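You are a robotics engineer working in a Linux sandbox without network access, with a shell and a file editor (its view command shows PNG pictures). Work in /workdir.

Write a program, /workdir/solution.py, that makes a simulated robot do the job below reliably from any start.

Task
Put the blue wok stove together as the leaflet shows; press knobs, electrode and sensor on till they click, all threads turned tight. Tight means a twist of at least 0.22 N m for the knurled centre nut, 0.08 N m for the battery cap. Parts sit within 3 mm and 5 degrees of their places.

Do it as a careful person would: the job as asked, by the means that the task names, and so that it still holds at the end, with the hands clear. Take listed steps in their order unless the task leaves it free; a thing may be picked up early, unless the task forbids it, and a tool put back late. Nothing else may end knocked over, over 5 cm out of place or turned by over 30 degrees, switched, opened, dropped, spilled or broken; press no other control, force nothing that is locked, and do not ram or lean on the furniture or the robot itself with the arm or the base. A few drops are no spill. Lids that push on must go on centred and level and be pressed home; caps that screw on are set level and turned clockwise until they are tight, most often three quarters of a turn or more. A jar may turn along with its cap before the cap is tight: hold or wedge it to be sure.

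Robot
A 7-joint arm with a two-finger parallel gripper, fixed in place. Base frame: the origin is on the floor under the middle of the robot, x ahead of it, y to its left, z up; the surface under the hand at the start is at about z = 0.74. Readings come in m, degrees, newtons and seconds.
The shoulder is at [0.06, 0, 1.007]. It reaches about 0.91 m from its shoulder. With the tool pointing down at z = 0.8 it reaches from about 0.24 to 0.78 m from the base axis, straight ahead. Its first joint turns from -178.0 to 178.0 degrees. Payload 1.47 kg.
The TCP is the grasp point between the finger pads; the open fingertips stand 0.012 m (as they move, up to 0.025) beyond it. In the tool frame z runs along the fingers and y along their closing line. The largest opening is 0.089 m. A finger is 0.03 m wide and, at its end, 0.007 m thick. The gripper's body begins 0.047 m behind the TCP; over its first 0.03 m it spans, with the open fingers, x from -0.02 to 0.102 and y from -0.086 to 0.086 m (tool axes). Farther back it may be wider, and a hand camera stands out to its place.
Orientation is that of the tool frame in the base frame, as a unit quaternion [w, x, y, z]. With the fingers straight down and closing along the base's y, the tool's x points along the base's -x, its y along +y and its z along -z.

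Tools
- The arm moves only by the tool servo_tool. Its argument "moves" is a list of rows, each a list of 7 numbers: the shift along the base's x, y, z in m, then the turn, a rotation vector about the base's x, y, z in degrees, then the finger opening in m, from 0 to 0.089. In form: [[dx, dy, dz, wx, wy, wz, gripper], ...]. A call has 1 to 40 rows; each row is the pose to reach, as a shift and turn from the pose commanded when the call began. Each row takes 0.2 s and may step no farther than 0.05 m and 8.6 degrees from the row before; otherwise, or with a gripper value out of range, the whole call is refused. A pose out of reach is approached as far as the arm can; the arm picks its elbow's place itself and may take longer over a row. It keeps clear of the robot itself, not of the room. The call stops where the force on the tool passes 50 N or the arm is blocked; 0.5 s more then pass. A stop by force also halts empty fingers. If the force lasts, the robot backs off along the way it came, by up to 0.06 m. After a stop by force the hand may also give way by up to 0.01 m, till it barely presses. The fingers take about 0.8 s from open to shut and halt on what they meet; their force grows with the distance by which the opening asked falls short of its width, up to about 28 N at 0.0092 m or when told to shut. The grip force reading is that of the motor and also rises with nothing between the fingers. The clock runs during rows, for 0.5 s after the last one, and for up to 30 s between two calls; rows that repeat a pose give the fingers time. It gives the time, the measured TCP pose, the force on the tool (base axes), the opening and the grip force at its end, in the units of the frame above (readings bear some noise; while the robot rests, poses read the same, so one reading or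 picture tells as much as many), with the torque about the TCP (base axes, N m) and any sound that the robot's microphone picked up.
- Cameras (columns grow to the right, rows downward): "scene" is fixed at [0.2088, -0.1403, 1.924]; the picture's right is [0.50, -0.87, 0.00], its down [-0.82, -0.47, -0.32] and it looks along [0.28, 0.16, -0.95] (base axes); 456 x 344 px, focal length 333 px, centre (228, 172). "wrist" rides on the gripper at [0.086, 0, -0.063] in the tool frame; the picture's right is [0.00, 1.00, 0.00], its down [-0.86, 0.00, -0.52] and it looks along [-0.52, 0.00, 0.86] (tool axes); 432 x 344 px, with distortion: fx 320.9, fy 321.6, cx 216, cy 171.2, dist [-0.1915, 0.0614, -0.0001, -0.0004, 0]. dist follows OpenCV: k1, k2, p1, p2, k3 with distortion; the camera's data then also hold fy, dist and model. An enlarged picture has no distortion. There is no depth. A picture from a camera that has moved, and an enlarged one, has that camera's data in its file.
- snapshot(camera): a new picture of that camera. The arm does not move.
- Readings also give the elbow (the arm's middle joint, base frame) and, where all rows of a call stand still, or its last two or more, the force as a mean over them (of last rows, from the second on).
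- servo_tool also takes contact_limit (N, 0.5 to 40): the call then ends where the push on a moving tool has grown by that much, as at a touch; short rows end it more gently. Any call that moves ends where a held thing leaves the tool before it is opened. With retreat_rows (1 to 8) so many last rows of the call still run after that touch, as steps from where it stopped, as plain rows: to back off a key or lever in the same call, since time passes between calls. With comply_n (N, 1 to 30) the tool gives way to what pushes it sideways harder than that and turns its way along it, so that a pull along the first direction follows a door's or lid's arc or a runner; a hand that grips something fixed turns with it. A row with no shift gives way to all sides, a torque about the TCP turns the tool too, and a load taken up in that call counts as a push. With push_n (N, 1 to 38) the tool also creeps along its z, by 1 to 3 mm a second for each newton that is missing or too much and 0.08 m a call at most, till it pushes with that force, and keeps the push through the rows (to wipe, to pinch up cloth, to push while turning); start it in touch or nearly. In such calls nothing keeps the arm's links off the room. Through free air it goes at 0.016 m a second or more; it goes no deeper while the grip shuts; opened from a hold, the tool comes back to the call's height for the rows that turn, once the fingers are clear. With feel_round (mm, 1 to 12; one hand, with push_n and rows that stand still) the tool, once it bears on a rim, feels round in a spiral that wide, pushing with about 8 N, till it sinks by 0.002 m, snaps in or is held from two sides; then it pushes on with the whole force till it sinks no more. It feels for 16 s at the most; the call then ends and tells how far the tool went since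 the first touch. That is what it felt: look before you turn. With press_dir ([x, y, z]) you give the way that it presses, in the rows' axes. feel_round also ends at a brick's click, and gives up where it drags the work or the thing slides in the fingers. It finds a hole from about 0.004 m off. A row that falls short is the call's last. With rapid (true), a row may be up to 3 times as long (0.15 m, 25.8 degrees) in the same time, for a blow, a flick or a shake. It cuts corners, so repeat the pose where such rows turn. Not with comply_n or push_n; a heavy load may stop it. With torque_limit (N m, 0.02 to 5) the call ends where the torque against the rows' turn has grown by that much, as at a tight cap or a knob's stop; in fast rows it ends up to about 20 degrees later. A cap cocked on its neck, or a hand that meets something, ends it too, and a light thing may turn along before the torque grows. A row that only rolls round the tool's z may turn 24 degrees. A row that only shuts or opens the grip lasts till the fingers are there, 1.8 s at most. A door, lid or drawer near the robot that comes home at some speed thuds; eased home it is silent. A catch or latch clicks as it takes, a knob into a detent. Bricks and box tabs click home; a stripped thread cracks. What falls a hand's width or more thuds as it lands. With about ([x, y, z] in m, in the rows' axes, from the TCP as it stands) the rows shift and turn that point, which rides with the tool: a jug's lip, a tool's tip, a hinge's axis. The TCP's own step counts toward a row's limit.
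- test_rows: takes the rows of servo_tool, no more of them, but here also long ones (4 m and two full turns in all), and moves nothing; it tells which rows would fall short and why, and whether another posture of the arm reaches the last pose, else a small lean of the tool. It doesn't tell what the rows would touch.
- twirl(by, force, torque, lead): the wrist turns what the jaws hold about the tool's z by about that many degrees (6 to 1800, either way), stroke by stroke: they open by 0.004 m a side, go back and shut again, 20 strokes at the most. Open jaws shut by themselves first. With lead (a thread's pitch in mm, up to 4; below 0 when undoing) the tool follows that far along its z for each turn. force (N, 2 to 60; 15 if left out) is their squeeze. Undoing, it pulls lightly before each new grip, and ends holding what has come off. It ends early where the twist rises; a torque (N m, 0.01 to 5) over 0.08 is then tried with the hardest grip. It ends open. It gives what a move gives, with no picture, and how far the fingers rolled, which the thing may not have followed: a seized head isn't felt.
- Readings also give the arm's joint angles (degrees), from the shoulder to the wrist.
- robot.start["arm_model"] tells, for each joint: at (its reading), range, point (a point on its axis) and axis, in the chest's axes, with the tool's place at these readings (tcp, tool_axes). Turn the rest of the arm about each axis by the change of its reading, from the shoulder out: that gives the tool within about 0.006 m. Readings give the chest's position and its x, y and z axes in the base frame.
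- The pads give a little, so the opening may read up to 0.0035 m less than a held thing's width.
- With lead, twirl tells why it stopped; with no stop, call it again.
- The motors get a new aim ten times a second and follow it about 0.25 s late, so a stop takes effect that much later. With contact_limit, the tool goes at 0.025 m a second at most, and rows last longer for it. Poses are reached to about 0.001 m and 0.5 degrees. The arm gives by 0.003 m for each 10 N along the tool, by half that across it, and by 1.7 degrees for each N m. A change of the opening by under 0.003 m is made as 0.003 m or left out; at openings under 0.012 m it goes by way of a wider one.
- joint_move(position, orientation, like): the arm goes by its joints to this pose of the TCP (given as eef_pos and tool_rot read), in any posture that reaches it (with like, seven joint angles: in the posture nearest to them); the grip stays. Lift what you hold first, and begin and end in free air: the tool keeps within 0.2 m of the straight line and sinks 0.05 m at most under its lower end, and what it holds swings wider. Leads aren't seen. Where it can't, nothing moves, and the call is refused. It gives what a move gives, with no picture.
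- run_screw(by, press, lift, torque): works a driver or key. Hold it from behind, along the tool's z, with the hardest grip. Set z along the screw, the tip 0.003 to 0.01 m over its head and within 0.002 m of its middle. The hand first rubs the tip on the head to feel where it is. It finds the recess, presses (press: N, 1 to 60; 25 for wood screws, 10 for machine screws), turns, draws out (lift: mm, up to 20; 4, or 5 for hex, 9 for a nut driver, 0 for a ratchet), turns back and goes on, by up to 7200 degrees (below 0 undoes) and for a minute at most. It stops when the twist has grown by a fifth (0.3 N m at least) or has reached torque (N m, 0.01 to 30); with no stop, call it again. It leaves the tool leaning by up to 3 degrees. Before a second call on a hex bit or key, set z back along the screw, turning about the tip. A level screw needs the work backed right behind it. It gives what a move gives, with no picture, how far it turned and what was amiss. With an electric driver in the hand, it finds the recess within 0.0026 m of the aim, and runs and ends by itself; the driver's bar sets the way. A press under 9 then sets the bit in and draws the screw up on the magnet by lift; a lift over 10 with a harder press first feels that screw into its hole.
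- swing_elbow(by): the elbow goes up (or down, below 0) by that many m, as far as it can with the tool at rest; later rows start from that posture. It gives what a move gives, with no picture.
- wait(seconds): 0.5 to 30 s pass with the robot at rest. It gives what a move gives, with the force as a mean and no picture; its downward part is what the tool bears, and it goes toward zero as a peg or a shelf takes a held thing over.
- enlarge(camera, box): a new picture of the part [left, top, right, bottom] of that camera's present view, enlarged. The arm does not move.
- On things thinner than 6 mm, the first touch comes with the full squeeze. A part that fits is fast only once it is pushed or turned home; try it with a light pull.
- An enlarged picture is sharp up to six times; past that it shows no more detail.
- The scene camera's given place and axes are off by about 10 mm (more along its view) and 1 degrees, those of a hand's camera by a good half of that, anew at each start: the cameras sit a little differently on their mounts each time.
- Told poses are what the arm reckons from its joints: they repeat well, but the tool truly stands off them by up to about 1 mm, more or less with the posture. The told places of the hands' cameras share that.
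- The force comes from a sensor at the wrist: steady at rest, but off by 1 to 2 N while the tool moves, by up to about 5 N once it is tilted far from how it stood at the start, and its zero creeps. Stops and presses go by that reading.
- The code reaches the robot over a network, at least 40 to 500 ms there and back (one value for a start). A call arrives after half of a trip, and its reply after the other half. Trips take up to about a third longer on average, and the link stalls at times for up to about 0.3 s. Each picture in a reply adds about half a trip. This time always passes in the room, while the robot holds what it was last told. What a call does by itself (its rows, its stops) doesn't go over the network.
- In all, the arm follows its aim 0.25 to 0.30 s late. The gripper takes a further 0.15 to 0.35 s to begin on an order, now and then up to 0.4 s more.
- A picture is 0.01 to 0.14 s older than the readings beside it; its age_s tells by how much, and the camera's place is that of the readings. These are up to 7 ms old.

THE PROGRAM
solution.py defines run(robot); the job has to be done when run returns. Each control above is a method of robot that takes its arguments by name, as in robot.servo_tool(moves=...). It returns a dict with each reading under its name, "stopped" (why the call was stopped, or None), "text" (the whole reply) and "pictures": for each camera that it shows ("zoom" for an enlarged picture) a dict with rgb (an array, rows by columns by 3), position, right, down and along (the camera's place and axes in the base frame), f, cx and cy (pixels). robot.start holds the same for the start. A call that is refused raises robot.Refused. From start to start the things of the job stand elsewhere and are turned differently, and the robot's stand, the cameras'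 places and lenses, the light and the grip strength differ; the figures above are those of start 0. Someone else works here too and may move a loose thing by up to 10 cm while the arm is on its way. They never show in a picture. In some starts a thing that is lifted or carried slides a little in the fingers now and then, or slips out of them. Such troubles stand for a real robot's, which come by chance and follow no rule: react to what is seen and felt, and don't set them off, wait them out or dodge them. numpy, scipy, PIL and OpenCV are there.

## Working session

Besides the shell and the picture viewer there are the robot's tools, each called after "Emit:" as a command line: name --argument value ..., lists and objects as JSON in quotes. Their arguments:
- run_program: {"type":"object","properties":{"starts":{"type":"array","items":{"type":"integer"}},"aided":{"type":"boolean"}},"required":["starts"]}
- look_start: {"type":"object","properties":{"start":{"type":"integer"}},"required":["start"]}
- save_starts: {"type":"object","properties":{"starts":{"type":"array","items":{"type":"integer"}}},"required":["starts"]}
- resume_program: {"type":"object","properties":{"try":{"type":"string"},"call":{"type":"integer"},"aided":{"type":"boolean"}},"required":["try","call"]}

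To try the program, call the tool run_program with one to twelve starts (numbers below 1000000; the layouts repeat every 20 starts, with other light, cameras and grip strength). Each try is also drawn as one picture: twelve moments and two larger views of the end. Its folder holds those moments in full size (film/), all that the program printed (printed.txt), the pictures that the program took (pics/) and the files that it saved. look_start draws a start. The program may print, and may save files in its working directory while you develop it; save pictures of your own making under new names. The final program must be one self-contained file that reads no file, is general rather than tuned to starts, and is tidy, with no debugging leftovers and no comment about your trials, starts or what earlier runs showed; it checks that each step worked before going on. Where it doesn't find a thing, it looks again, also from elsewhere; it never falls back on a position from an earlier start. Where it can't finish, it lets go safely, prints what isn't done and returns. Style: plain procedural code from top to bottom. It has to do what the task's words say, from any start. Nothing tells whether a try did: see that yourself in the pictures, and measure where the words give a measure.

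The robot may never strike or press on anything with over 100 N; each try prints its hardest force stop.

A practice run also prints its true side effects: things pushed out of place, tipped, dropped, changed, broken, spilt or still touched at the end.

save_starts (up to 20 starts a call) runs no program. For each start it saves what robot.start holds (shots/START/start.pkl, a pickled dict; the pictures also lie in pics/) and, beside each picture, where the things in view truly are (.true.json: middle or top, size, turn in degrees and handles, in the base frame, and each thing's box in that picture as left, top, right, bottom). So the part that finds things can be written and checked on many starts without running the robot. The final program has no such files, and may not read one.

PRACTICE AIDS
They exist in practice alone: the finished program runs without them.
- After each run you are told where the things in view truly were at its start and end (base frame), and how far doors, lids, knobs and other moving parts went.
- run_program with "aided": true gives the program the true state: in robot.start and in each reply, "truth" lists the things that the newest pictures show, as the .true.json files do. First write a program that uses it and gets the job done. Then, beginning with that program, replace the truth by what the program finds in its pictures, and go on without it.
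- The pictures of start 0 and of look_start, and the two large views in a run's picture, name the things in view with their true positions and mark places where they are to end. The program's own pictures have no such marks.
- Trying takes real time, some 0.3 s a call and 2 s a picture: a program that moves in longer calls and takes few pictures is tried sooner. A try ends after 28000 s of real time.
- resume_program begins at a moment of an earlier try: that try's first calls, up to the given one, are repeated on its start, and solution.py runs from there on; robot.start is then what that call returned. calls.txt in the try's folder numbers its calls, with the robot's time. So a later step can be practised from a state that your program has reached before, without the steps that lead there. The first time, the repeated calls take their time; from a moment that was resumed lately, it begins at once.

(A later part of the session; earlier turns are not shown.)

```bash
cd /workdir && cat src/p5_job.py
```

```text
# ---------------------------------------------------------------------------------------------
# The parts, and how to hold them
# ---------------------------------------------------------------------------------------------

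def part(seat, entry, band, width, wall=0.0, play=6.0, touch=8.0, give=0.0):
    """How a kind of part is handled.

    seat, entry: the height of its foot when it is home, and when it first meets the stove.
    band, width: between which heights over its foot it is gripped, and how wide it is there.
    wall: how far from its axis that is, for a part that is held by its wall.
    play: how much wider the fingers open.
    touch: the force in N that ends its way down.  give: how far it then is still to be driven.
    """
    return SimpleNamespace(seat=seat, entry=entry, band=band, width=width, wall=wall, play=play,
                           touch=touch, give=give)


PARTS = {
    "pan": part(46, 104, (5, 18), 5.6, wall=63, touch=4),
    "collar": part(49, 104, (3, 18), 30),
    "burner": part(67, 104, (17, 28), 35.5),
    "nut": part(95, 104, (3, 14), 33.6, play=9, give=8),
    "large ring": part(79, 116, (8, 26), 16.8, wall=52.6, touch=5),
    "small ring": part(83, 116, (8, 20), 56, play=4),
    "burner cap": part(109, 116, (2.5, 13), 42),
    "electrode": part(52.3, 64, (22, 42), 13, give=1.5),
    "sensor": part(52.3, 64, (22, 42), 13, give=1.5),
    "shield": part(40, 108, (34, 60), 5.5, wall=94.85, touch=4),
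    "support": part(40, 66, (72, 100), 6, touch=5),
    "battery": part(40, 72, (35, 50), 14.4),
    "battery cap": part(64, 90, (14, 31), 29.6, play=9, give=4),
    "knob": part(47, 60, (4, 19), 33.4, touch=16),
}
TIGHT = {"nut": 0.32, "battery cap": 0.13}
PITCH = 2.0
STROKE = 110
LEANS = (0, 7, -7, 14, -14, 20, -20, 26, -26, 32, -32, 38, 44, 50)
SHIFTS = (0, 6, -6, 10, -10)


def spec_of(name):
    return PARTS[kind_of(name)]


def is_flat(name):
    return kind_of(name) == "support"


def leaflet_order():
    """The parts in the leaflet's order, each with its place on the stove."""
    order = [(name, pose()) for name in ("pan", "collar", "burner", "nut", "large ring",
                                         "small ring", "burner cap")]
    order += [(name, pose((*place, 0))) for name, place in SOCKETS.items()]
    order += [("shield", pose()), *zip(names_of("support"), SLOTS)]
    order += [(name, pose((*TUBE, 0))) for name in ("battery", "battery cap")]
    order += [(name, pose((*place, 0))) for name, place in zip(names_of("knob"), VALVES)]
    return {name: raised(place, spec_of(name).seat) for name, place in order}


PLACES = leaflet_order()


def seat_of(name):
    return state.things["stove"].frame @ PLACES[name]


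def grip_on(spec, lean, side, shift, cant):
    """The hand's pose in the frame of a part that it holds; no finger goes under the band."""
    middle, angle = np.mean(spec.band), np.radians(lean)
    depth = (middle - spec.band[0] - 16 * abs(np.sin(angle))) / np.cos(angle)
    height = middle + (spec.width / 2 + 7) * abs(np.sin(np.radians(cant)))
    return (pose((shift, side * spec.wall, height), axes=hand_axes(0, lean) @ turn([cant, 0, 0]))
            @ pose((0, 0, depth - fingertips(spec.width))))


def pick_opening(spec):
    return spec.width + 14


def rise_over(name):
    """How far the hand must rise from its grip on a part to be clear of it."""
    return state.things[name].form.height - spec_of(name).band[0] + 25


def cloud_near(frame, without):
    cloud = cloud_without(without)
    return cloud[length(cloud[:, :2] - frame[:2, 3]) < 270]


def awkwardness(hand, opening, rise, cloud):
    """A cost for coming down to a pose from a height over it; infinite if that cannot be done."""
    if not (reachable(hand) and reachable(raised(hand, rise))):
        return np.inf
    gap = min(clearance(raised(hand, height), opening, cloud) for height in (0, 30))
    if gap < 0.7:
        return np.inf
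    roll = abs(wrist_roll(hand) - 180)
    stretch = max(0, 15 - spare_reach(raised(hand, rise + 30)))
    return 20 / min(gap, 16) + roll / 120 + max(0, roll - 140) / 5 + stretch / 5


def grips_for(spec, cants):
    """The ways to hold a part, each with a cost for leaning and for a small hold, cheapest first."""
    grips = []
    sides, shifts = ((1, -1), [0]) if spec.wall else ([0], SHIFTS)
    for lean, side, shift, cant in grid(LEANS, sides, shifts, cants):
        grip = grip_on(spec, lean, side, shift, cant)
        x, _, z = apply(inverse(grip), grid([0], [0], np.arange(*spec.band, 0.5))).T
        purchase = 0.5 * np.sum((np.abs(x) < 14.5) & (z < fingertips(spec.width)))
        if purchase >= 4:
            grips.append((abs(lean) / 4 + abs(shift) / 4 + abs(cant) + 20 / purchase, grip))
    return sorted(grips, key=lambda item: item[0])


def plan(name, seat, square=False, cants=(0,)):
    """The best hand poses for taking a part and for putting it at a seat, or None."""
    thing, spec = state.things[name], spec_of(name)
    near_thing, near_seat = cloud_near(thing.frame, name), cloud_near(seat, name)
    spins = [pose(yaw=yaw) for yaw in range(0, 360, 180 if is_flat(name) else 5)]
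    best, best_cost = None, np.inf
    for cost, grip in grips_for(spec, cants)[:1 if square else None]:
        if cost + 5 > best_cost:
            break
        picks, puts = ([frame @ spin @ grip for spin in spins] for frame in (thing.frame, seat))
        pick_costs = np.array([awkwardness(hand, pick_opening(spec), rise_over(name), near_thing) for hand in picks])
        if np.isinf(pick_costs).all():
            continue
        put_costs = [awkwardness(hand, spec.width + spec.play, spec.entry - spec.seat + 25, near_seat)
                     for hand in puts]
        if square:
            put_costs = np.mean([np.roll(put_costs, n) for n in range(STROKE // 5 + 1)], 0)
        costs = cost + pick_costs[:, None] + put_costs
        if is_flat(name):
            costs[~np.eye(2, dtype=bool)] = np.inf
        if costs.min() < best_cost:
            i, j = np.unravel_index(costs.argmin(), costs.shape)
            best, best_cost = (picks[i], puts[j]), costs.min()
            info = (round(np.degrees(np.arcsin(-grip[0, 2]))), np.sign(grip[1, 3]), round(apply(inverse(grip), [0, 0, np.mean(spec.band)])[0]), round(wrist_roll(picks[i])), round(wrist_roll(puts[j])), round(clearance(picks[i], pick_opening(spec), near_thing), 1), round(clearance(puts[j], spec.width + spec.play, near_seat), 1))  #DBG
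    trace('  plan', name, best and [float(x) for x in info], round(best_cost, 1))  #DBG
    return best


def free_spot(name):
    """A pose on the table, clear of everything and in easy reach, for a part to stand at."""
    thing = state.things[name]
    places = grid(spread(700, 15), spread(700, 15)) + SHOULDER[:2]
    places = places[[cv2.pointPolygonTest(state.table_top, tuple(place), False) > 0 for place in places]]
    room = cKDTree(cloud_without(name)[:, :2]).query(places)[0] - thing.form.radius
    costs = (3 * np.maximum(90 - room, 0) + np.abs(length(places - SHOULDER[:2]) - 450) / 2
             + length(places - thing.frame[:2, 3]) / 10)
    return pose((*places[costs.argmin()], TABLE))


# ---------------------------------------------------------------------------------------------
# Picking up and putting down
# ---------------------------------------------------------------------------------------------

def holding():
    return state.asked == 0 and state.opening > 2


def look_at(name, margin=10.0):
    thing = state.things[name]
    return look(apply(thing.frame, thing.form.hull), margin)


def lose_sight_of(name):
    """Forget where a thing is, but keep where to look for it first."""
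    state.last_seen = state.things.pop(name).frame[:3, 3]
    trace('  LOST', name, state.last_seen, peek(name))  #DBG


def take_hold(name, hand):
    """Come down on a part, see exactly where it is, and shut the fingers on it."""
    thing, spec = state.things[name], spec_of(name)
    grip = inverse(thing.frame) @ hand
    state.asked = pick_opening(spec)
    if not travel(raised(hand, rise_over(name))):
        return False
    shot = look_at(name)
    frame, score = settle(thing.form, thing.frame, [shot], neighbours(name, thing.frame), 5, 0.7,
                          (-1, 1) if is_flat(name) else (0,))
    trace('  hover', vec(inverse(thing.frame) @ frame)[[0, 1, 5]], round(score, 2), truth_gap(name, frame))  #DBG
    keep(shot, name + ' hover', [(thing.form, frame)])  #DBG
    if score < 0.3:
        return False
    thing.frame, hand = frame, frame @ grip
    move_exactly(raised(hand, rise_over(name) - 20))
    move(hand, 4, contact_limit=7)
    trace('  down', vec(inverse(hand) @ state.hand), state.force)  #DBG
    if arrived(hand, 3):
        set_opening(0)
        trace('  shut', round(state.opening, 1), state.force)  #DBG
        if holding() and abs(state.opening - spec.width) < 4:
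            return True
    let_go(name)
    return False


def let_go(name):
    spec = spec_of(name)
    set_opening(max(spec.width, state.opening if holding() else 0) + spec.play)
    move(within_reach(raised(state.hand, rise_over(name))), 10)


def pads():
    return state.hand @ pose((0, 0, 15))


def pick_up(name, hand):
    """Take a part, note how it sits in the fingers, and lift it."""
    if not take_hold(name, hand):
        lose_sight_of(name)
        return False
    thing = state.things[name]
    state.taken_from = thing.frame
    if is_flat(name):
        in_hand = inverse(state.hand) @ thing.frame
        side = np.sign(in_hand[1, 1])
        up = in_hand[:3, 2] * [1, 0, 1] / length(in_hand[[0, 2], 2])
        state.in_hand = pose(in_hand[:3, 3] * [1, 0, 1], axes=np.c_[np.cross([0, side, 0], up), [0, side, 0], up])
    else:
        shot = look_at(name)
        others = neighbours(name, thing.frame)
        thing.frame, _ = settle(thing.form, thing.frame, [shot], others, 8 if spec_of(name).wall else 2, 0.5)
        state.in_hand = inverse(state.hand) @ thing.frame
        seen, score = fit_held(name, shot, thing.frame)
        state.seen_in_hand = inverse(state.hand) @ seen
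        trace('  held', vec(inverse(state.taken_from) @ thing.frame)[:2], 'free', vec(state.seen_in_hand @ inverse(state.in_hand)), round(score, 2))  #DBG
        keep(shot, name + ' held', [(thing.form, thing.frame)])  #DBG
    gripped = state.hand
    if move(raised(gripped, 35), 5, contact_limit=15)["stopped"] and holding():
        move(gripped, 5, contact_limit=10)
        let_go(name)
        return False
    return still_held(name)


def still_held(name):
    """Whether a part is still between the fingers."""
    state.things[name].frame = state.hand @ state.in_hand
    if not holding():
        lose_sight_of(name)
    return holding()


def fit_held(name, shot, guess):
    """The pose near a guess, and its agreement, of a part that can slide between the pads."""
    form = state.things[name].form
    others = neighbours(name, guess)
    frame = fit(form, guess, [shot], (3, 1, 3, 1, 3, 1), others, pads(), reaches=(8, 5, 3, 2))
    return frame, float(agreement(form, frame, [shot], others)[0])


def measure_slide(name, view):
    """See how far a part has slid in the fingers since it was last looked at."""
    thing = state.things[name]
    before = state.hand @ state.seen_in_hand
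    swung = [pads() @ step([0, 0, 0, 0, angle, 0]) @ inverse(pads()) @ before for angle in spread(12, 3)]
    shifts = grid(spread(7, 0.7), [0], np.arange(-4, 15, 0.7)) @ state.hand[:3, :3].T
    thing.frame = best_pose(thing.form, swung, [view], neighbours(name, before), shifts)
    shot = look(np.vstack([apply(frame, thing.form.hull) for frame in (before, thing.frame)]), 8)
    unmoved, slid = fit_held(name, shot, before), fit_held(name, shot, thing.frame)
    seen = slid[0] if slid[1] > 1.1 * unmoved[1] + 0.02 else unmoved[0]
    slide = inverse(state.hand) @ seen @ inverse(state.seen_in_hand)
    if length((seen - before)[:3, 3]) > 0.8 or length(turn_between(before, seen)) > 0.8:
        state.in_hand, state.seen_in_hand = slide @ state.in_hand, slide @ state.seen_in_hand
    thing.frame = state.hand @ state.in_hand
    trace('  slide', vec(pose((0, 0, -15)) @ slide @ pose((0, 0, 15))), round(unmoved[1], 2), round(slid[1], 2), truth_gap(name, thing.frame))  #DBG
    keep(shot, name + ' carried', [(thing.form, seen)])  #DBG


def stove_from_here(view):
    """The stove's pose as a picture from close by shows it, or None if it has been moved."""
    stove = state.things["stove"]
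    others = neighbours("stove", stove.frame)
    frame = best_pose(stove.form, [stove.frame], [view], others, grid(spread(2, 0.5), spread(2, 0.5), [0]))
    frame = fit(stove.form, frame, [view], (1, 1, 0, 0, 0, 0.1), others, pose(state.hand[:3, 3]))
    score = agreement(stove.form, frame, [view], others)[0]
    trace('  stove', vec(inverse(stove.frame) @ frame)[[0, 1, 5]], round(score, 2))  #DBG
    keep(view, 'stove', [(stove.form, frame)])  #DBG
    return frame if score > 0.25 else None


def feeling_pattern(name):
    """Where round its aim a part is tried in turn, if it meets a rim."""
    if is_flat(name):
        return [(x, y, 0) for y in (0, 2, -2) for x in (0, 3, -3, 6, -6, 9, -9, 12, -12)]
    return [(0, 0, 0)] * 2 + [radius * towards(angle) for radius in (1.3, 2.6) for angle in (0, 180, 90, 270)]


def hand_for(name, seat):
    """The hand's pose that brings a held part to a seat; a round part keeps its turn."""
    if not is_flat(name):
        seat = seat @ pose(yaw=heading((inverse(seat) @ state.hand @ state.in_hand)[:3, 0]))
    return seat @ inverse(state.in_hand)


def off_centre(name):
    """Whether a part sits so askew in the fingers that the wrist cannot turn it on its axis."""
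    middle = apply(state.in_hand, state.things[name].form.middle)
    return length(middle[:2]) > 1.5 or tilt(state.in_hand) < 177.5


def carry(name, hand, depth):
    """Take a held part to where it hangs over a seat that lies some depth down."""
    arrived_there = travel(raised(hand, depth + 22), name)
    return still_held(name) and arrived_there


def lower(name, seat, depth, give=0.0):
    """Let a held part down to a seat, trying all round it if the part meets a rim."""
    unseen_slide = 16 if is_flat(name) else 0
    for attempt, offset in enumerate(feeling_pattern(name)):
        if attempt and not is_flat(name):
            measure_slide(name, look())
        hand = hand_for(name, seat @ pose(offset))
        move_exactly(raised(hand, depth + 3 + unseen_slide))
        for _ in range(2):
            if not holding() or state.hand[2, 3] < hand[2, 3] + give + 2.5:
                break
            move(raised(hand, -4), 2, contact_limit=spec_of(name).touch)
        height = state.hand[2, 3] - hand[2, 3] - give
        trace('  lowered', np.round(offset, 1), vec(inverse(hand) @ state.hand)[:2], round(height, 1), state.force)  #DBG
        if not still_held(name):
            return False
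        if height < 2.5 + unseen_slide:
            return True
        move(raised(state.hand, hand[2, 3] + depth + 6 + unseen_slide - state.hand[2, 3]), 5)
    return False


def set_down(name, seat, hand):
    """Put a held part on the table or back in its stand, and let go of it."""
    in_stand = seat[2, 3] > TABLE + 4
    if carry(name, hand, 24 if in_stand else 6):
        if not is_flat(name):
            measure_slide(name, look())
        if in_stand:
            lower(name, seat, 24)
        else:
            hand = hand_for(name, seat)
            move_exactly(raised(hand, 10))
            move(raised(hand, -4), 2, contact_limit=spec_of(name).touch)
    if name in state.things and still_held(name):
        let_go(name)
        state.things[name].frame = pose(seat[:3, 3], heading(seat[:3, 0]))


def bring_nearer(name):
    """Move a part to where the hand can take it squarely."""
    spot = free_spot(name)
    hands = plan(name, spot, cants=(0, 3, -3, 5, -5))
    if hands and pick_up(name, hands[0]):
        set_down(name, spot, hands[1])


# ---------------------------------------------------------------------------------------------
# Fitting and fastening
# ---------------------------------------------------------------------------------------------

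def put_on_stove(name, hand):
    """Set a held part on its place; it is still held afterwards, unless it has slipped out."""
    spec = spec_of(name)
    depth = spec.entry - spec.seat
    if not carry(name, hand, depth):
        return False
    view = look()
    stove = stove_from_here(view)
    if stove is None:
        state.stove_moved = True
        return False
    if not is_flat(name):
        measure_slide(name, view)
    if name in TIGHT and off_centre(name):
        return False
    return lower(name, stove @ PLACES[name], depth, spec.give)


def push_till_click(forces):
    """Push straight down, harder each time, until the part clicks home."""
    for force in forces:
        if not state.clicked:
            move(raised(state.hand, -22), 1.5, contact_limit=force)
            trace('  pushed', force, round(state.hand[2, 3] - TABLE, 1), state.force)  #DBG
    return state.clicked


def upright_hands(place, opening):
    """The poses all round of a hand that points straight down with its fingertips at a place."""
    return [raised(pose(place, yaw, DOWN), fingertips(opening)) for yaw in range(0, 360, 5)]


def press_knob(name):
    """Press a knob home with the tips of the shut fingers."""
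    thing = state.things[name]
    cloud = cloud_near(thing.frame, name)
    hand = min(upright_hands(apply(thing.frame, [0, 0, thing.form.height]), 0),
               key=lambda hand: awkwardness(raised(hand, -3), 0, 30, cloud))
    set_opening(0)
    return travel(raised(hand, 8)) and push_till_click((33, 40))


def screw_tight(name):
    """Turn a held nut or cap clockwise, stroke by stroke, until it twice resists the full twist."""
    spec, begin = spec_of(name), state.hand
    turned_by, stops = 0.0, 0
    while turned_by < 360 * spec.give / PITCH + 720:
        reply = note(state.robot.twirl(by=STROKE, force=20, torque=TIGHT[name], lead=PITCH))
        turned_by += wrap(hand_yaw(begin) - hand_yaw(state.hand))
        stops = stops + 1 if "torque" in (reply["stopped"] or "") else 0
        set_opening(spec.width + spec.play)
        if stops == 2 or (reply["stopped"] and not stops):
            break
        move_exactly(raised(begin, -min(PITCH * turned_by / 360, spec.give)))
    trace('  screwed', round(turned_by), stops, state.force)  #DBG
    return stops == 2


def sits_right(name):
    """Look at a part that has been let go, and tell whether it is at its place."""
    thing = state.things[name]
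    if is_flat(name):
        middle = apply(seat_of(name), thing.form.middle)
        travel(min((viewpoint(middle, 230, heading(seat_of(name)[:3, 0]) + side, 0) for side in (90, -90)),
                   key=lambda hand: abs(wrist_roll(hand) - 180)))
    stove = stove_from_here(look())
    seat = thing.frame = seat_of(name) if stove is None else stove @ PLACES[name]
    shot = look_at(name, 14)
    others = neighbours(name, seat)
    leaning = [seat @ step([0, 0, 0, 0, angle, 0]) for angle in (spread(9, 1) if is_flat(name) else (0,))]
    shifts = grid(spread(2, 1), spread(2, 1), np.arange(-3, 10, 0.5))
    frame = fit(thing.form, best_pose(thing.form, leaning, [shot], others, shifts), [shot], (2, 2, 2, 2, 2, is_flat(name)), others)
    score = agreement(thing.form, frame, [shot], others)[0]
    gap = apply(frame, thing.form.middle) - apply(seat, thing.form.middle)
    trace('  ended', gap, round(tilt(frame), 1), round(score, 2), truth_gap(name, seat))  #DBG
    keep(shot, name + ' ended', [(thing.form, frame)])  #DBG
    thing.frame = frame
    if score < 0.25:
        lose_sight_of(name)
    return score >= 0.25 and length(gap) < 2.7 and tilt(frame) < 3.5


def fit_part(name):
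    """One attempt at taking a part, putting it on the stove and fastening it there."""
    if not locate(name):
        return False
    hands = plan(name, seat_of(name), square=name in TIGHT)
    if hands is None:
        bring_nearer(name)
        return False
    state.clicked = False
    if not pick_up(name, hands[0]):
        return False
    done = put_on_stove(name, hands[1]) and (name not in SOCKETS or push_till_click((25, 35)))
    if not done:
        if holding():
            set_down(name, state.taken_from, hands[0])
        return False
    if name in TIGHT:
        done = screw_tight(name)
    let_go(name)
    if kind_of(name) == "knob":
        done = press_knob(name)
        move(raised(state.hand, 25), 10)
        set_opening(60)
    return sits_right(name) and done


def run(robot):
    state.robot, state.things, state.fitted = robot, {}, []
    state.offset, state.calibration, state.asked = np.zeros(3), np.eye(4), WIDE_OPEN
    state.last_seen, state.stove_moved, state.clicked = None, False, False
    wrist = robot.start["pictures"]["wrist"]
    state.picture_size, state.focal = np.array(wrist["rgb"].shape[1::-1], float), wrist["f"]
    note(robot.start)
    look_over_table()
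    for name in PLACES:
        trace('==', name, state.reply['clock'])  #DBG
        if not any(fit_part(name) for _ in range(5)):
            break
        state.fitted.append(name)
    rise_clear()
    undone = [name for name in PLACES if name not in state.fitted]
    print("Not done: " + ", ".join(undone) if undone else "The stove is put together.")
    finale()  #DBG
```

```bash
cd /workdir && cat src/p1_shapes.py && cat src/dbg.py
```

```text
# ---------------------------------------------------------------------------------------------
# Shapes: every thing is made of turned and extruded solids
# ---------------------------------------------------------------------------------------------

WOOD, BLUE, BRASS, BRIGHT, GREY, BLACK, RED, ORANGE, GREEN, PINE = range(10)
MIRROR = -1
CELLS_PER_MM = 4
FLAT = np.array([[1.0, 0, 0], [0, 0, -1], [0, 1, 0]])


def section_map(outline):
    """A bitmap of what lies well inside an outline, and the place of its first cell."""
    corner = outline.min(0) - 1
    cells = (outline - corner) * CELLS_PER_MM
    bitmap = np.zeros(np.ceil(cells.max(0)[::-1]).astype(int) + 5, np.uint8)
    cv2.fillPoly(bitmap, [np.round(cells).astype(np.int32)], 1)
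    return cv2.erode(bitmap, np.ones((5, 5), np.uint8)) > 0, corner


def sides_of(outline):
    """Start, end and outward normal of each side of an anticlockwise outline, and whether the
    side begins at a sharp corner."""
    ends = np.roll(outline, -1, 0)
    along = (ends - outline) / length(ends - outline)[:, None]
    sharp = (along * np.roll(along, 1, 0)).sum(1) < np.cos(np.radians(28))
    return zip(outline, ends, along[:, ::-1] * [1, -1], sharp)


def points_between(a, b, spacing):
    count = max(1, round(float(length(b - a)) / spacing))
    return a + (b - a) * ((np.arange(count) + 0.5) / count)[:, None]


def circle(radius, height, count):
    """Points on a level circle round the z axis, and the outward direction at each."""
    out = np.array([towards(angle) for angle in (np.arange(count) + 0.5) * 360 / count])
    return out * radius + [0, 0, height], out


def turned(section, x=0.0, y=0.0):
    """A solid of revolution. Its section lists radius, height and the paint of the next side."""
    outline = np.array([corner[:2] for corner in section], float)
    edges, skin, walls = [], [], []
    for (a, b, normal, sharp), (_, _, paint) in zip(sides_of(outline), section):
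        if max(a[0], b[0]) == 0:
            continue
        if sharp and a[0] > 1:
            points, out = circle(a[0], a[1], max(12, round(8 * a[0] ** 0.5)))
            edges += [[*p, -o[1], o[0], 0] for p, o in zip(points, out)]
        if normal[0] > 0.5:
            walls += [[*p, *normal] for p in points_between(a, b, 2.5)]
        for radius, height in points_between(a, b, 6):
            points, out = circle(radius, height, max(8, round(radius * 0.8)))
            skin += [[*p, *(o[:2] * normal[0]), normal[1], paint] for p, o in zip(points, out)]
    return solid(pose((x, y, 0)), outline, None, edges, skin, walls)


def extruded(outline, thickness, paint, frame=np.eye(4), crisp=True):
    """A plate whose outline lies in the x-z plane of a frame; soft edges are not modelled."""
    outline = np.array(outline, float)
    half = thickness / 2
    edges, skin = [], []
    for a, b, normal, sharp in sides_of(outline):
        across = points_between(np.array([-half]), np.array([half]), 5)[:, 0]
        edges += [[u, y, v, -normal[1], 0, normal[0]]
                  for u, v in points_between(a, b, 3) for y in (-half, half)]
        edges += [[a[0], y, a[1], 0, 1, 0] for y in across if sharp]
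        skin += [[u, y, v, normal[0], 0, normal[1], paint]
                 for u, v in points_between(a, b, 6) for y in across]
    spacing = 5 if np.ptp(outline, axis=0).max() < 120 else 10
    for u, v in grid(*[np.arange(low + spacing / 2, high, spacing)
                       for low, high in zip(outline.min(0), outline.max(0))]):
        if cv2.pointPolygonTest(outline.astype(np.float32), (u, v), True) > 1.5:
            skin += [[u, side * half, v, 0, side, 0, paint] for side in (-1, 1)]
    return solid(frame, outline, half, edges if crisp else [], skin, [])


def solid(frame, outline, half, edges, skin, walls):
    bitmap, corner = section_map(outline)
    edges, skin = np.reshape(edges, (-1, 6)), np.reshape(skin, (-1, 7))
    for rows in (edges, skin):
        rows[:, :3], rows[:, 3:6] = apply(frame, rows[:, :3]), rows[:, 3:6] @ frame[:3, :3].T
    middle = (skin[:, :3].min(0) + skin[:, :3].max(0)) / 2
    return SimpleNamespace(frame=frame, bitmap=bitmap, corner=corner, half=half, edges=edges,
                           skin=skin, walls=np.reshape(walls, (-1, 4)), middle=middle,
                           radius=length(skin[:, :3] - middle).max() + 4)


def slab(x, y, z, paint, frame=np.eye(4), crisp=True, rounding=0.0):
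    """A level block that spans the given ranges, with its upright corners rounded."""
    outline = [(cx + rounding * towards(angle)[0], cy + rounding * towards(angle)[1])
               for quarter, (cx, cy) in enumerate([
                   (x[1] - rounding, -y[0] - rounding), (x[0] + rounding, -y[0] - rounding),
                   (x[0] + rounding, -y[1] + rounding), (x[1] - rounding, -y[1] + rounding)])
               for angle in 90 * quarter + np.linspace(0, 90, 5 if rounding else 1)]
    return extruded(outline, z[1] - z[0], paint, frame @ pose((0, 0, np.mean(z)), axes=FLAT), crisp)


def shape(*solids):
    """A thing made of solids, without the edges and skin that lie inside one of them."""
    edges = np.vstack([s.edges for s in solids])
    skin = np.vstack([s.skin for s in solids])
    covered = np.zeros(len(skin), bool)
    for s in solids:
        covered |= inside(s, skin[:, :3] + skin[:, 3:6])
    skin = skin[~covered]
    hull = np.vstack([skin[:, :3], edges[:, :3]])
    return SimpleNamespace(solids=solids, edges=edges, skin=skin, hull=hull,
                           middle=(hull.min(0) + hull.max(0)) / 2, height=hull[:, 2].max(),
                           radius=length(hull[:, :2]).max())


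def inside(body, points):
    """Which of the points, given in the frame of its thing, lie inside a solid."""
    x, y, z = np.moveaxis(apply(inverse(body.frame), points), -1, 0)
    u = np.hypot(x, y) if body.half is None else x
    rows, columns = body.bitmap.shape
    hit = body.bitmap[
        np.clip(np.round((z - body.corner[1]) * CELLS_PER_MM), 0, rows - 1).astype(int),
        np.clip(np.round((u - body.corner[0]) * CELLS_PER_MM), 0, columns - 1).astype(int)]
    return hit if body.half is None else hit & (np.abs(y) < body.half - 0.4)


def probe_shape(paint):
    return shape(turned([(0, 0, MIRROR), (3, 0, MIRROR), (3, 11, paint), (6.5, 11, paint),
                         (6.5, 42, paint), (4, 46, MIRROR), (1.5, 46, MIRROR), (1.5, 56, MIRROR),
                         (0, 56, MIRROR)]))


def ring_shape(inner, outer, height, chamfer):
    return shape(turned([(inner, 0, BRASS), (outer, 0, MIRROR), (outer, height - chamfer, BRASS),
                         (outer - chamfer, height, BRASS), (inner, height, MIRROR)]))


SOCKETS = {"electrode": (0, 78), "sensor": (0, -78)}
VALVES = [(-155, 85), (-155, 29), (-155, -27)]
TUBE = (-155, -86)
SLOTS = [pose(114 * towards(angle), angle) for angle in (45, -45, 135, -135)]


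def stove_shape():
    """The stove's origin is on the table under its stud; x points to its back."""
    solids = [
        slab((-187, 120), (-120, 120), (0, 40), BLUE, crisp=False, rounding=22),
        turned([(0, 39, BLACK), (92.7, 39, BLACK), (92.7, 45.5, BLACK), (0, 45.5, BLACK)]),
        turned([(0, 44, MIRROR), (8, 44, MIRROR), (8, 90, MIRROR), (6, 93, MIRROR),
                (6, 101, MIRROR), (5, 103.4, BRASS), (0, 103.4, BRASS)]),
        turned([(8.75, 39, BLACK), (10.85, 39, BLACK), (10.85, 72, BLACK), (8.75, 72, BLACK)],
               *TUBE)]
    for (x, y), paint in zip(SOCKETS.values(), (BRIGHT, ORANGE)):
        solids.append(turned([(4.1, 44, paint), (9, 44, paint), (9, 63.5, paint),
                              (4.1, 63.5, MIRROR)], x, y))
    for x, y in VALVES:
        solids.append(turned([(0, 39, MIRROR), (9, 39, MIRROR), (9, 46, BRASS), (3, 46, MIRROR),
                              (3, 58, MIRROR), (2, 60, BRASS), (0, 60, BRASS)], x, y))
    for slot in SLOTS:
        block = slab((-14.7, 14.7), (-7.7, 7.7), (39, 66), BLUE, slot)
        mouth = slab((-12.1, 12.1), (-5.05, 5.05), (65, 66), BLUE, slot).edges
        block.edges = np.vstack([block.edges, mouth[mouth[:, 2] > 65.9]])
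        block.skin[block.skin[:, 5] > 0.5, 6] = MIRROR
        solids.append(block)
    return shape(*solids)


def leaflet_shape():
    """A folded card; its origin is the middle of its front foot and x points to its back."""
    outline = [(-212, 0), (212, 0), (212, 315), (-212, 315)]
    front = extruded(outline, 1, BRIGHT, step([0, 0, 0, 0, 30, 0]) @ pose(yaw=90))
    front.skin[front.skin[:, 2] > 70, 6] = MIRROR
    back = extruded(outline, 1, MIRROR, step([315, 0, 0, 0, -30, 0]) @ pose(yaw=90), crisp=False)
    return shape(front, back)


RACK_PLACES = [pose((0, y, 12)) for y in (-54, -18, 18, 54)]
HOLDER_PLACES = [pose((x, 0, 8)) for x in (-50, 0, 50)]

SHAPES = {
    "stove": stove_shape(),
    "pan": shape(turned([(8.75, 0, BRIGHT), (65.8, 0, MIRROR), (65.8, 17.6, BRIGHT),
                         (62.3, 18, MIRROR), (62.3, 3.2, BRIGHT), (8.75, 3.2, MIRROR)])),
    "collar": shape(turned([(10.25, 0, BRIGHT), (15, 0, MIRROR), (15, 17.1, BRIGHT),
                            (14.2, 18, BRIGHT), (10.25, 18, MIRROR)])),
    "burner": shape(turned([(8.5, 0, GREY), (60.75, 0, GREY), (60.75, 11, GREY), (45.5, 11, GREY),
                            (45.5, 15, GREY), (17.75, 15, GREY), (17.75, 27.7, GREY),
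                            (8.5, 28, MIRROR)])),
    "nut": shape(turned([(0, 0, BRASS), (16.8, 0, MIRROR), (16.8, 13, BRASS), (16.25, 14, BRASS),
                         (11, 14, MIRROR), (11, 19.5, BRASS), (9.5, 21, BRASS), (0, 21, BRASS)])),
    "small ring": ring_shape(19, 28, 20, 0.8),
    "large ring": ring_shape(47, 61, 26, 0.8),
    "burner cap": shape(turned([(0, 0, BLACK), (21, 0, BLACK), (21, 13, BLACK), (12, 15, BLACK),
                                (0, 16, BLACK)])),
    "electrode": probe_shape(BRIGHT),
    "sensor": probe_shape(ORANGE),
    "shield": shape(turned([(93.5, 0, BLUE), (97.6, 0, BLUE), (97.6, 59.7, BLUE),
                            (93.5, 60, BLUE)])),
    "support": shape(extruded([(-10, 0), (10, 0), (10, 77.5), (27, 95.5), (27, 101), (24, 102.7),
                               (10, 100), (-10, 98), (-57.5, 88.5), (-60.5, 86), (-60.5, 82.7),
                               (-57.5, 80.7), (-10, 78.5)], 6, BLACK)),
    "battery": shape(turned([(0, 0, BRIGHT), (7.2, 0, GREEN), (7.2, 34, MIRROR), (7.2, 49, BRIGHT),
                             (0, 50, BRIGHT)])),
    "battery cap": shape(turned([(0, 0, BLACK), (14.8, 0, BLACK), (14.8, 31, BLACK),
                                 (11, 34, BLACK), (0, 34, BLACK)])),
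    "knob": shape(turned([(0, 0, RED), (16.7, 0, RED), (16.7, 18.5, RED), (16, 19.7, RED),
                          (8, 21.5, RED), (0, 22, RED)])),
    "leaflet": leaflet_shape(),
    "holder": shape(slab((-71, 71), (-21.5, 21.5), (0, 19), PINE, rounding=5)),
    "rack": shape(slab((-71, 27), (-67, 67), (0, 12), PINE),
                  *[slab((-14.7, 14.7), (-7.7, 7.7), (-1, 22), PINE, place, crisp=False)
                    for place in RACK_PLACES]),
}



# ---- debugging (not part of the final program)
import pickle, time
np.set_printoptions(precision=2, suppress=True, linewidth=200)
_LOG = dict(pictures=[], kept=[], lines=[])
_TRUE = {'wok stove body': 'stove', 'drip pan': 'pan', 'air collar': 'collar', 'burner body': 'burner', 'large flame ring': 'large ring', 'small flame ring': 'small ring', 'burner cap': 'burner cap', 'wind shield': 'shield', 'igniter battery': 'battery', 'pan support': 'support', 'knurled centre nut': 'nut', 'spark electrode': 'electrode', 'flame sensor': 'sensor', 'battery cap': 'battery cap', 'valve knob': 'knob'}
def vec(T): return np.r_[T[:3, 3], Rotation.from_matrix(T[:3, :3]).as_rotvec(degrees=True)]
def trace(*a):
    with open('trace.txt', 'a') as f: print(*a, file=f)
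def record(picture):
    _LOG['pictures'].append(dict(picture, truth=state.truth, cal=state.calibration, wood=getattr(state, 'wood', None), things={k: t.frame for k, t in state.things.items()}))
def keep(shot, label, things):
    _LOG['kept'].append((len(_LOG['pictures']) - 1, label, [([k for k, v in SHAPES.items() if v is f][0], T) for f, T in things]))
def truth_gap(name, frame):
    mid = apply(frame, SHAPES[kind_of(name)].middle)
    c = [t for t in state.truth or [] if _TRUE.get(t['name']) == kind_of(name)]
    if not c: return ''
    t = min(c, key=lambda t: length(np.array(t['centre']) * 1000 - mid))
    return 'TRUE %s tilt %s z %s' % (np.array(t['centre']) * 1000 - mid, t['tilt'], [round(z * 1000 - TABLE) for z in t['foot_top_z']])
class Stop(Exception): pass
def peek(name):
    if state.truth is None: return ''
    r = state.robot.snapshot(camera='scene')
    return [(np.round(np.array(t['centre']) * 1000 - [0, 0, TABLE]), 'tilt', t['tilt']) for t in r.get('truth') or [] if _TRUE.get(t['name']) == kind_of(name)]
def finale():
    pass
_run = run
def run(robot):
    import traceback
    try: _run(robot)
    except Stop as e:
        trace('STOP', e); print('STOP', e)
    except Exception:
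        trace(traceback.format_exc()); print('CRASH', traceback.format_exc()[-600:])
    finally:
        trace('END', state.reply['clock'], 'cpu', round(time.process_time()))
        pickle.dump(_LOG, open('log.pkl', 'wb'))
```

```bash
cd /workdir && cat src/p2_vision.py
```

```text
# ---------------------------------------------------------------------------------------------
# The hand, as a few boxes in the tool frame
# ---------------------------------------------------------------------------------------------

CAMERA_MOUNT = pose((86.17, 0, -63.18),
                    axes=np.array([[0, -0.85582, -0.51728], [1, 0, 0], [0, -0.51728, 0.85582]]))


def fingertips(opening):
    """How far the fingertips stand beyond the TCP."""
    return float(np.sqrt(55 ** 2 - (opening / 2 - 8.95) ** 2) - 30.04)


def finger_boxes(opening):
    """The low and high corners of the boxes that hold the two fingers."""
    tip, gap = fingertips(opening), opening / 2
    one = np.array([[[-16, gap, tip - 41], [16, gap + 7, tip]],
                    [[-9, gap, tip - 41], [9, gap + 14, tip - 6]],
                    [[-15, gap, tip - 71], [15, gap + 16, tip - 41]],
                    [[-8, gap, tip - 85], [8, gap + 45, tip - 50]]])
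    other = one.copy()
    other[:, :, 1] = -one[:, ::-1, 1]
    return np.vstack([one, other])


BODY_BOXES = np.array([[[-24, -56, -100], [24, 56, -47]],
                       [[-40, -56, -260], [40, 56, -100]],
                       [[-56, -19, -126], [0, 19, -82]],
                       [[0, -22, -130], [106, 22, -60]]], float)


# ---------------------------------------------------------------------------------------------
# Pictures: what is seen of a thing, how well that agrees with a picture, and the best pose
# ---------------------------------------------------------------------------------------------

# Each paint's range of brightness, warmth and yellowness, measured from the table's wood.
PAINT_RANGES = np.array([
    [[-0.70, 0.40], [-0.15, 0.11], [-0.06, 0.05]],
    [[-1.50, 0.90], [-2.00, -0.40], [-0.10, 0.90]],
    [[-0.35, 0.90], [-0.22, 0.35], [0.07, 0.35]],
    [[0.08, 2.00], [-0.36, -0.12], [-0.05, 0.09]],
    [[-0.75, 0.50], [-0.36, -0.16], [-0.05, 0.06]],
    [[-3.00, 0.08], [-0.36, -0.11], [-0.06, 0.09]],
    [[-1.60, 0.60], [-0.10, 0.60], [-0.90, -0.12]],
    [[-1.60, 0.50], [0.13, 1.00], [-0.16, 0.16]],
    [[-1.60, -0.20], [-0.40, 0.15], [0.16, 0.90]],
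    [[-0.80, 0.70], [-0.18, 0.22], [0.05, 0.26]]], np.float32)
PAINT_SOFTNESS = np.array([0.25, 0.06, 0.04], np.float32)


def tints(rgb):
    """Brightness, warmth and yellowness of colours."""
    red, green, blue = np.moveaxis(np.log(np.asarray(rgb, np.float32) + 8), -1, 0)
    return np.stack([(red + green + blue) / 3, (red - blue) / 2, green - (red + blue) / 2], -1)


def wood_tint(pictures):
    """The usual tint of the table top in some pictures of it."""
    values = np.vstack([tints(cv2.blur(p["rgb"], (5, 5))[::4, ::4]).reshape(-1, 3) for p in pictures])
    brown = (values[:, 1] > 0.14) & (values[:, 1] < 0.45) & (np.abs(values[:, 2]) < 0.08)
    return np.median(values[brown & (values[:, 0] > 4.2)], 0)


def paint_odds(rgb, wood):
    """For every pixel and paint, from 0 to 255: how well the one suits the other."""
    values = tints(rgb) - wood
    odds = np.empty((len(PAINT_RANGES), *rgb.shape[:2]), np.uint8)
    for paint, (low, high) in enumerate(np.swapaxes(PAINT_RANGES, 1, 2)):
        depth = np.clip(np.minimum(values - low, high - values) / PAINT_SOFTNESS + 0.5, 0, 1)
        odds[paint] = 255 * depth[..., 0] * depth[..., 1] * depth[..., 2]
    glare = rgb[..., :2].min(-1) > 235
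    odds[BRASS, glare] = np.maximum(odds[BRASS, glare], 180)
    return odds


def told_camera(picture):
    u, _, v = np.linalg.svd(np.array([picture["right"], picture["down"], picture["along"]]).T)
    return pose(np.array(picture["position"]) * 1000, axes=u @ v)


def new_shot(picture, calibration, wood):
    """A picture made ready for measuring."""
    told = told_camera(picture)
    rgb = picture["rgb"].astype(np.float32)
    soft = cv2.GaussianBlur(rgb, (0, 0), 0.9)
    dx, dy = (cv2.Sobel(soft, cv2.CV_32F, *order) / 8 for order in ((1, 0), (0, 1)))
    xx, yy, xy = (cv2.GaussianBlur((a * b).sum(2), (0, 0), 1.0)
                  for a, b in ((dx, dx), (dy, dy), (dx, dy)))
    noise = float(np.sqrt(np.percentile(xx + yy, 30)))
    grain = np.dstack([xx - yy, 2 * xy]) / (xx + yy + (2.5 + 2 * noise) ** 2)[..., None]
    return SimpleNamespace(told=told, camera=told @ calibration, f=picture["f"], soft=soft,
                           centre=np.array([picture["cx"], picture["cy"]]) - 0.5, grain=grain,
                           size=np.array(rgb.shape[1::-1]), noise=noise,
                           paints=paint_odds(soft, wood), hand=told @ inverse(CAMERA_MOUNT),
                           opening=picture.get("opening"))


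def project(shot, points):
    seen = apply(inverse(shot.camera), points)
    return seen[..., :2] / np.maximum(seen[..., 2:], 1) * shot.f + shot.centre


def in_picture(shot, pixels, margin=3):
    return ((pixels > margin) & (pixels < shot.size - 1 - margin)).all(-1)


def sample(image, pixels):
    """The values of an image at an array (rows, columns, 2) of places."""
    places = np.clip(pixels, -10, 2000).astype(np.float32)
    return np.concatenate([cv2.remap(image, places[i:i + 30000], None, cv2.INTER_LINEAR,
                                     borderMode=cv2.BORDER_REPLICATE)
                           for i in range(0, len(places), 30000)])


def behind_fingers(shot, points):
    to_tool = inverse(shot.hand)
    eye, ends = apply(to_tool, shot.camera[:3, 3]), apply(to_tool, points)
    boxes = finger_boxes(shot.opening) + [[-1.5, -1, -1.5], [1.5, 1, 1.5]]
    rays = np.where(np.abs(ends - eye) < 1e-6, 1e-6, ends - eye)
    cuts = (boxes - eye) / rays[:, None, None]
    enter, leave = cuts.min(2).max(-1), cuts.max(2).min(-1)
    return ((enter < leave) & (enter < 1) & (leave > 0)).any(1)


def visible(shot, points, things):
    """Which of the points the picture shows, with the fingers and the things in the way."""
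    shown = in_picture(shot, project(shot, points)) & ~behind_fingers(shot, points)
    for form, frame in things:
        to_thing = inverse(frame)
        starts = apply(to_thing, points)
        rays = apply(to_thing, shot.camera[:3, 3]) - starts
        ranges = length(rays)
        rays /= ranges[:, None]
        for body in form.solids:
            nearest = ((body.middle - starts) * rays).sum(1)
            miss = length(starts + rays * np.clip(nearest, 0, ranges)[:, None] - body.middle)
            near = np.flatnonzero(shown & (miss < body.radius))
            if len(near):
                along = np.maximum(nearest[near] - body.radius, 1.2)[:, None] + np.arange(
                    0, 2 * body.radius, 1.5 if body.radius < 110 else 4)
                hit = inside(body, starts[near, None] + rays[near, None] * along[..., None])
                shown[near] = ~(hit & (along < ranges[near, None])).any(1)
    return shown


def outlines(form, eye):
    """Points and tangents where the turned walls of a thing curve away from an eye."""
    found = [np.zeros((0, 6))]
    for body in form.solids:
        radius, height, out, up = body.walls.T
        offset = eye - body.frame[:3, 3]
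        cosine = (radius - up / out * (offset[2] - height)) / max(length(offset[:2]), 1e-6)
        for side in (-1, 1):
            angle = np.arctan2(offset[1], offset[0]) + side * np.arccos(np.clip(cosine, -1, 1))
            c, s = np.cos(angle), np.sin(angle)
            points = np.c_[radius * c, radius * s, height] + body.frame[:3, 3]
            found.append(np.c_[points, -up * c, -up * s, out][np.abs(cosine) < 0.9])
    return np.vstack(found)


def seen_edges(shot, form, frame, others):
    """The edge points of a thing that a picture shows, and their normals in the picture."""
    edges = np.vstack([form.edges, outlines(form, apply(inverse(frame), shot.camera[:3, 3]))])
    points = apply(frame, edges[:, :3])
    tangents = project(shot, points + 0.1 * edges[:, 3:] @ frame[:3, :3].T) - project(shot, points)
    shown = visible(shot, points, [(form, frame), *others]) & (length(tangents) > 1e-3)
    tangents = tangents[shown] / length(tangents[shown])[:, None]
    return points[shown], tangents[:, ::-1] * [1, -1]


def seen_skin(shot, form, frame, others, most=150):
    """Some painted points of a thing that a picture shows, and their paints."""
    points, normals = apply(frame, form.skin[:, :3]), form.skin[:, 3:6] @ frame[:3, :3].T
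    rays = shot.camera[:3, 3] - points
    facing = np.flatnonzero((form.skin[:, 6] != MIRROR) & in_picture(shot, project(shot, points))
                            & ((rays * normals).sum(1) > 0.25 * length(rays)))
    facing = facing[some(len(facing), most)]
    facing = facing[visible(shot, points[facing], [(form, frame), *others])]
    return points[facing], form.skin[facing, 6].astype(int)


def some(count, most):
    """At most so many indices, spread evenly but not regularly over a range."""
    return np.sort(np.argsort(np.arange(count) * 0.6180339887 % 1)[:most])


def edge_peaks(shot, pixels, normals, reach):
    """Offsets and strengths of the picture's edges along the normals through some pixels."""
    offsets = np.arange(-reach - 1, reach + 1.01, 0.5)
    lines = pixels[:, None] + normals[:, None] * offsets[:, None]
    aside = (normals[:, ::-1] * [1.2, -1.2])[:, None]
    profile = sum(sample(shot.soft, lines + k * aside) for k in (-1, 0, 1)) / 3
    slope = length(profile[:, 2:] - profile[:, :-2])
    before, here, after = slope[:, :-2], slope[:, 1:-1], slope[:, 2:]
    bend = np.minimum(before - 2 * here + after, -1e-6)
    strength = here ** 2 / (here ** 2 + (3 + 3 * shot.noise) ** 2)
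    return (offsets[2:-2] + np.clip(0.25 * (before - after) / bend, -0.5, 0.5),
            np.where((here >= before) & (here > after), strength ** 2, 0))


def pixel_rates(shot, points, normals, frame):
    """How fast points cross their edges in a picture as they move by each step of a frame."""
    seen = apply(inverse(shot.camera), points)
    push = np.c_[normals, -(normals * seen[:, :2]).sum(1) / seen[:, 2]] * shot.f / seen[:, 2:]
    push = push @ shot.camera[:3, :3].T @ frame[:3, :3]
    return np.c_[push, np.radians(np.cross(apply(inverse(frame), points), push))]


def fit(form, frame, shots, freedom, others=(), pivot=None, reaches=(5, 3, 2), camera_freedom=0):
    """Move a thing until its edges lie on those of the pictures.

    `freedom` tells how far it may be expected to shift along and turn about the axes of `pivot`.
    With `camera_freedom` the camera is moved on its mount as well.
    """
    pivot = frame if pivot is None else pivot
    scale = np.r_[freedom, np.zeros(6) + camera_freedom]
    total = np.zeros(12)
    for reach in reaches:
        rates, offsets, strengths = [], [], []
        for shot in shots:
            points, normals = seen_edges(shot, form, frame, others)
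            if len(points):
                where, strength = edge_peaks(shot, project(shot, points), normals, reach)
                rates.append(np.c_[pixel_rates(shot, points, normals, pivot),
                                   -pixel_rates(shot, points, normals, shot.camera)] * scale)
                offsets.append(where)
                strengths.append(strength)
        if not rates:
            break
        rates, offsets, strengths = np.vstack(rates), np.vstack(offsets), np.vstack(strengths)
        change = np.zeros(12)
        for blur in np.repeat(np.geomspace(reach * 0.6, max(0.7, reach * 0.3), 4), 3):
            weights = strengths * np.exp(-0.5 * ((offsets - (rates @ change)[:, None]) / blur) ** 2)
            targets = (weights * offsets).sum(1) / (weights.sum(1) + 1e-9)
            trust = weights.sum(1) / (weights.sum(1) + 0.25) / 4
            change = np.linalg.solve((rates.T * trust) @ rates + np.eye(12),
                                     rates.T @ (trust * targets) - total)
        total += change
        moved = pivot @ step((change * scale)[:6])
        frame, pivot = moved @ inverse(pivot) @ frame, moved
        for shot in shots if np.any(camera_freedom) else ():
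            shot.camera = shot.camera @ step((change * scale)[6:])
    return frame


def agreement(form, frame, shots, others=(), shifts=np.zeros((1, 3))):
    """How well the pictures show a thing's edges and paint, from 0 to 1, for each shift of it."""
    edge_sum, paint_sum = np.zeros((2, len(shifts)))
    edge_count = paint_count = 0
    for shot in shots:
        points, normals = seen_edges(shot, form, frame, others)
        if len(points):
            chosen = some(len(points), 160)
            pixels = project(shot, points[chosen] + shifts[:, None])
            nx, ny = normals[chosen].T
            along = (sample(shot.grain, pixels) * np.c_[nx * nx - ny * ny, 2 * nx * ny]).sum(-1)
            edge_sum += (along * in_picture(shot, pixels)).mean(1) * len(points)
            edge_count += len(points)
        points, paints = seen_skin(shot, form, frame, others)
        if len(points):
            u, v = np.moveaxis(np.clip(np.round(project(shot, points + shifts[:, None])),
                                       0, shot.size - 1).astype(int), -1, 0)
            paint_sum += shot.paints[paints, v, u].sum(1) / 255
            paint_count += len(points)
    edges = np.maximum(edge_sum / (edge_count + 4), 0)
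    return edges * (0.25 + 0.75 * (paint_sum + 1) / (paint_count + 2))


def best_pose(form, frames, shots, others, shifts):
    """Of some poses, each tried with all the shifts, the one that agrees best."""
    scores = np.array([agreement(form, frame, shots, others, shifts) for frame in frames])
    which, shift = np.unravel_index(scores.argmax(), scores.shape)
    return pose(shifts[shift]) @ frames[which]


def showing(shots, form, frame):
    """Those of the pictures that have some of a thing in them."""
    points = apply(frame, form.hull[some(len(form.hull), 40)])
    return [shot for shot in shots if in_picture(shot, project(shot, points)).any()]


def settle(form, frame, shots, others, half, spacing, yaws=(0,)):
    """The best pose of a resting thing within `half` of a guess, and its agreement."""
    shots = showing(shots, form, frame)
    place = apply(frame, form.middle)
    turned_frames = [pose(place, yaw) @ pose(-place) @ frame for yaw in yaws]
    shifts = grid(spread(half, spacing), spread(half, spacing), [0])
    frame = best_pose(form, turned_frames, shots, others, shifts)
    frame = fit(form, frame, shots, (4, 4, 0, 0, 0, 3 * (len(yaws) > 1)), others,
                pose(apply(frame, form.middle)))
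    return frame, float(agreement(form, frame, shots, others)[0])


# ---------------------------------------------------------------------------------------------
# Searching the table
# ---------------------------------------------------------------------------------------------

MAP_CORNER = np.array([-600.0, -1000.0])
MAP_SPAN = np.array([1700.0, 2000.0])


def clear_of_fingers(shot):
    mask = np.ones(shot.size[::-1], np.uint8)
    for box in finger_boxes(shot.opening):
        pixels = project(shot, apply(shot.hand, grid(*box.T)))
        cv2.fillConvexPoly(mask, cv2.convexHull(np.clip(pixels, -9999, 9999).astype(np.int32)), 0)
    return mask


def paint_map(shots, paint, height, cell):
    """A map of where some picture shows a paint, if that paint lies at the given height."""
    size = tuple(int(n) for n in MAP_SPAN / cell)
    found = np.zeros(size[::-1], np.uint8)
    for shot in shots:
        corners = shot.camera[:2, 3] + grid((0, 50), (0, 50))
        pixels = project(shot, np.c_[corners, np.full(4, height)])
        warp = cv2.getPerspectiveTransform(np.float32(pixels), np.float32((corners - MAP_CORNER) / cell))
        seen = cv2.warpPerspective(shot.paints[paint] * clear_of_fingers(shot), warp, size)
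        found = np.maximum(found, seen)
    return found.astype(np.float32) / 255


def stamp(cells, size):
    """A kernel that sums a map over some offsets from its middle."""
    kernel = np.zeros((2 * size + 1, 2 * size + 1), np.float32)
    u, v = np.round(cells[:, :2]).astype(int).T + size
    np.add.at(kernel, (v, u), 1)
    return kernel


def best_matches(terms, cell, yaws, count, centre, within):
    """Level poses near a centre at which the sum of some maps' means over some points peaks."""
    size = int(max(length(points[:, :2]).max() for _, points in terms) / cell) + 2
    scores = np.array([
        sum(cv2.filter2D(found, -1, stamp(points[:, :2] @ turn([0, 0, -yaw])[:2, :2] / cell, size))
            / len(points) for found, points in terms) for yaw in yaws])
    best = cv2.GaussianBlur(scores.max(0), (0, 0), 1)
    places = np.dstack(np.indices(best.shape)[::-1]) * cell + MAP_CORNER
    best[length(places - centre[:2]) > within] = 0
    poses = []
    while len(poses) < count and best.max() > 0.3:
        v, u = np.unravel_index(best.argmax(), best.shape)
        poses.append(pose((*places[v, u], 0), yaws[scores[:, v, u].argmax()]))
        cv2.circle(best, (int(u), int(v)), min(size - 3, 16), 0, -1)
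    return poses


def likely_poses(form, rest, yaws, shots, count, centre, within):
    """Poses near a centre at which the paints suggest a thing that rests like `rest`."""
    cell = 2.0 if len(yaws) == 1 or form.radius < 65 else 4.0
    rest = pose((*-apply(rest, form.middle)[:2], 0)) @ rest
    tops = form.skin[(form.skin[:, 3:6] @ rest[2, :3] > 0.5) & (form.skin[:, 6] != MIRROR)]
    points = apply(rest, tops[:, :3])
    layers = np.c_[tops[:, 6], np.round(points[:, 2] / 12)]
    terms, own_paint = [], 0
    for layer in np.unique(layers, axis=0):
        among = (layers == layer).all(1)
        found = paint_map(shots, int(layer[0]), points[among, 2].mean(), cell) * among.mean()
        terms.append((found, points[among]))
        own_paint = own_paint + found

    hull = apply(rest, form.hull)
    size = int((length(hull[:, :2]).max() + 14) / cell)
    gaps = cv2.distanceTransform(np.uint8(stamp(hull / cell, size) == 0), cv2.DIST_L2, 5) * cell
    border = (np.argwhere((gaps > 7) & (gaps < 12))[:, ::-1] - size) * cell
    terms.append((0.4 * (paint_map(shots, WOOD, TABLE, cell) - own_paint), border))
    return [place @ rest for place in best_matches(terms, cell, yaws, count, centre, within)]


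def likely_leaflet_poses(shots, yaws, centre, within):
    """The leaflet's foot is a stretch where the wood ends at something pale."""
    wood = paint_map(shots, WOOD, TABLE, 4)
    pale = np.maximum(paint_map(shots, BRIGHT, TABLE, 4), paint_map(shots, GREY, TABLE, 4))
    terms = [(0.5 * wood, grid((-4, -8, -12, -16), spread(208, 4))),
             (0.5 * (pale - wood), grid((4, 8, 12, 16), spread(208, 4))),
             (0.3 * (wood - pale), grid((4, 8, 12), (-232, -224, 224, 232)))]
    return [raised(place, TABLE) for place in best_matches(terms, 4, yaws, 4, centre, within)]
```

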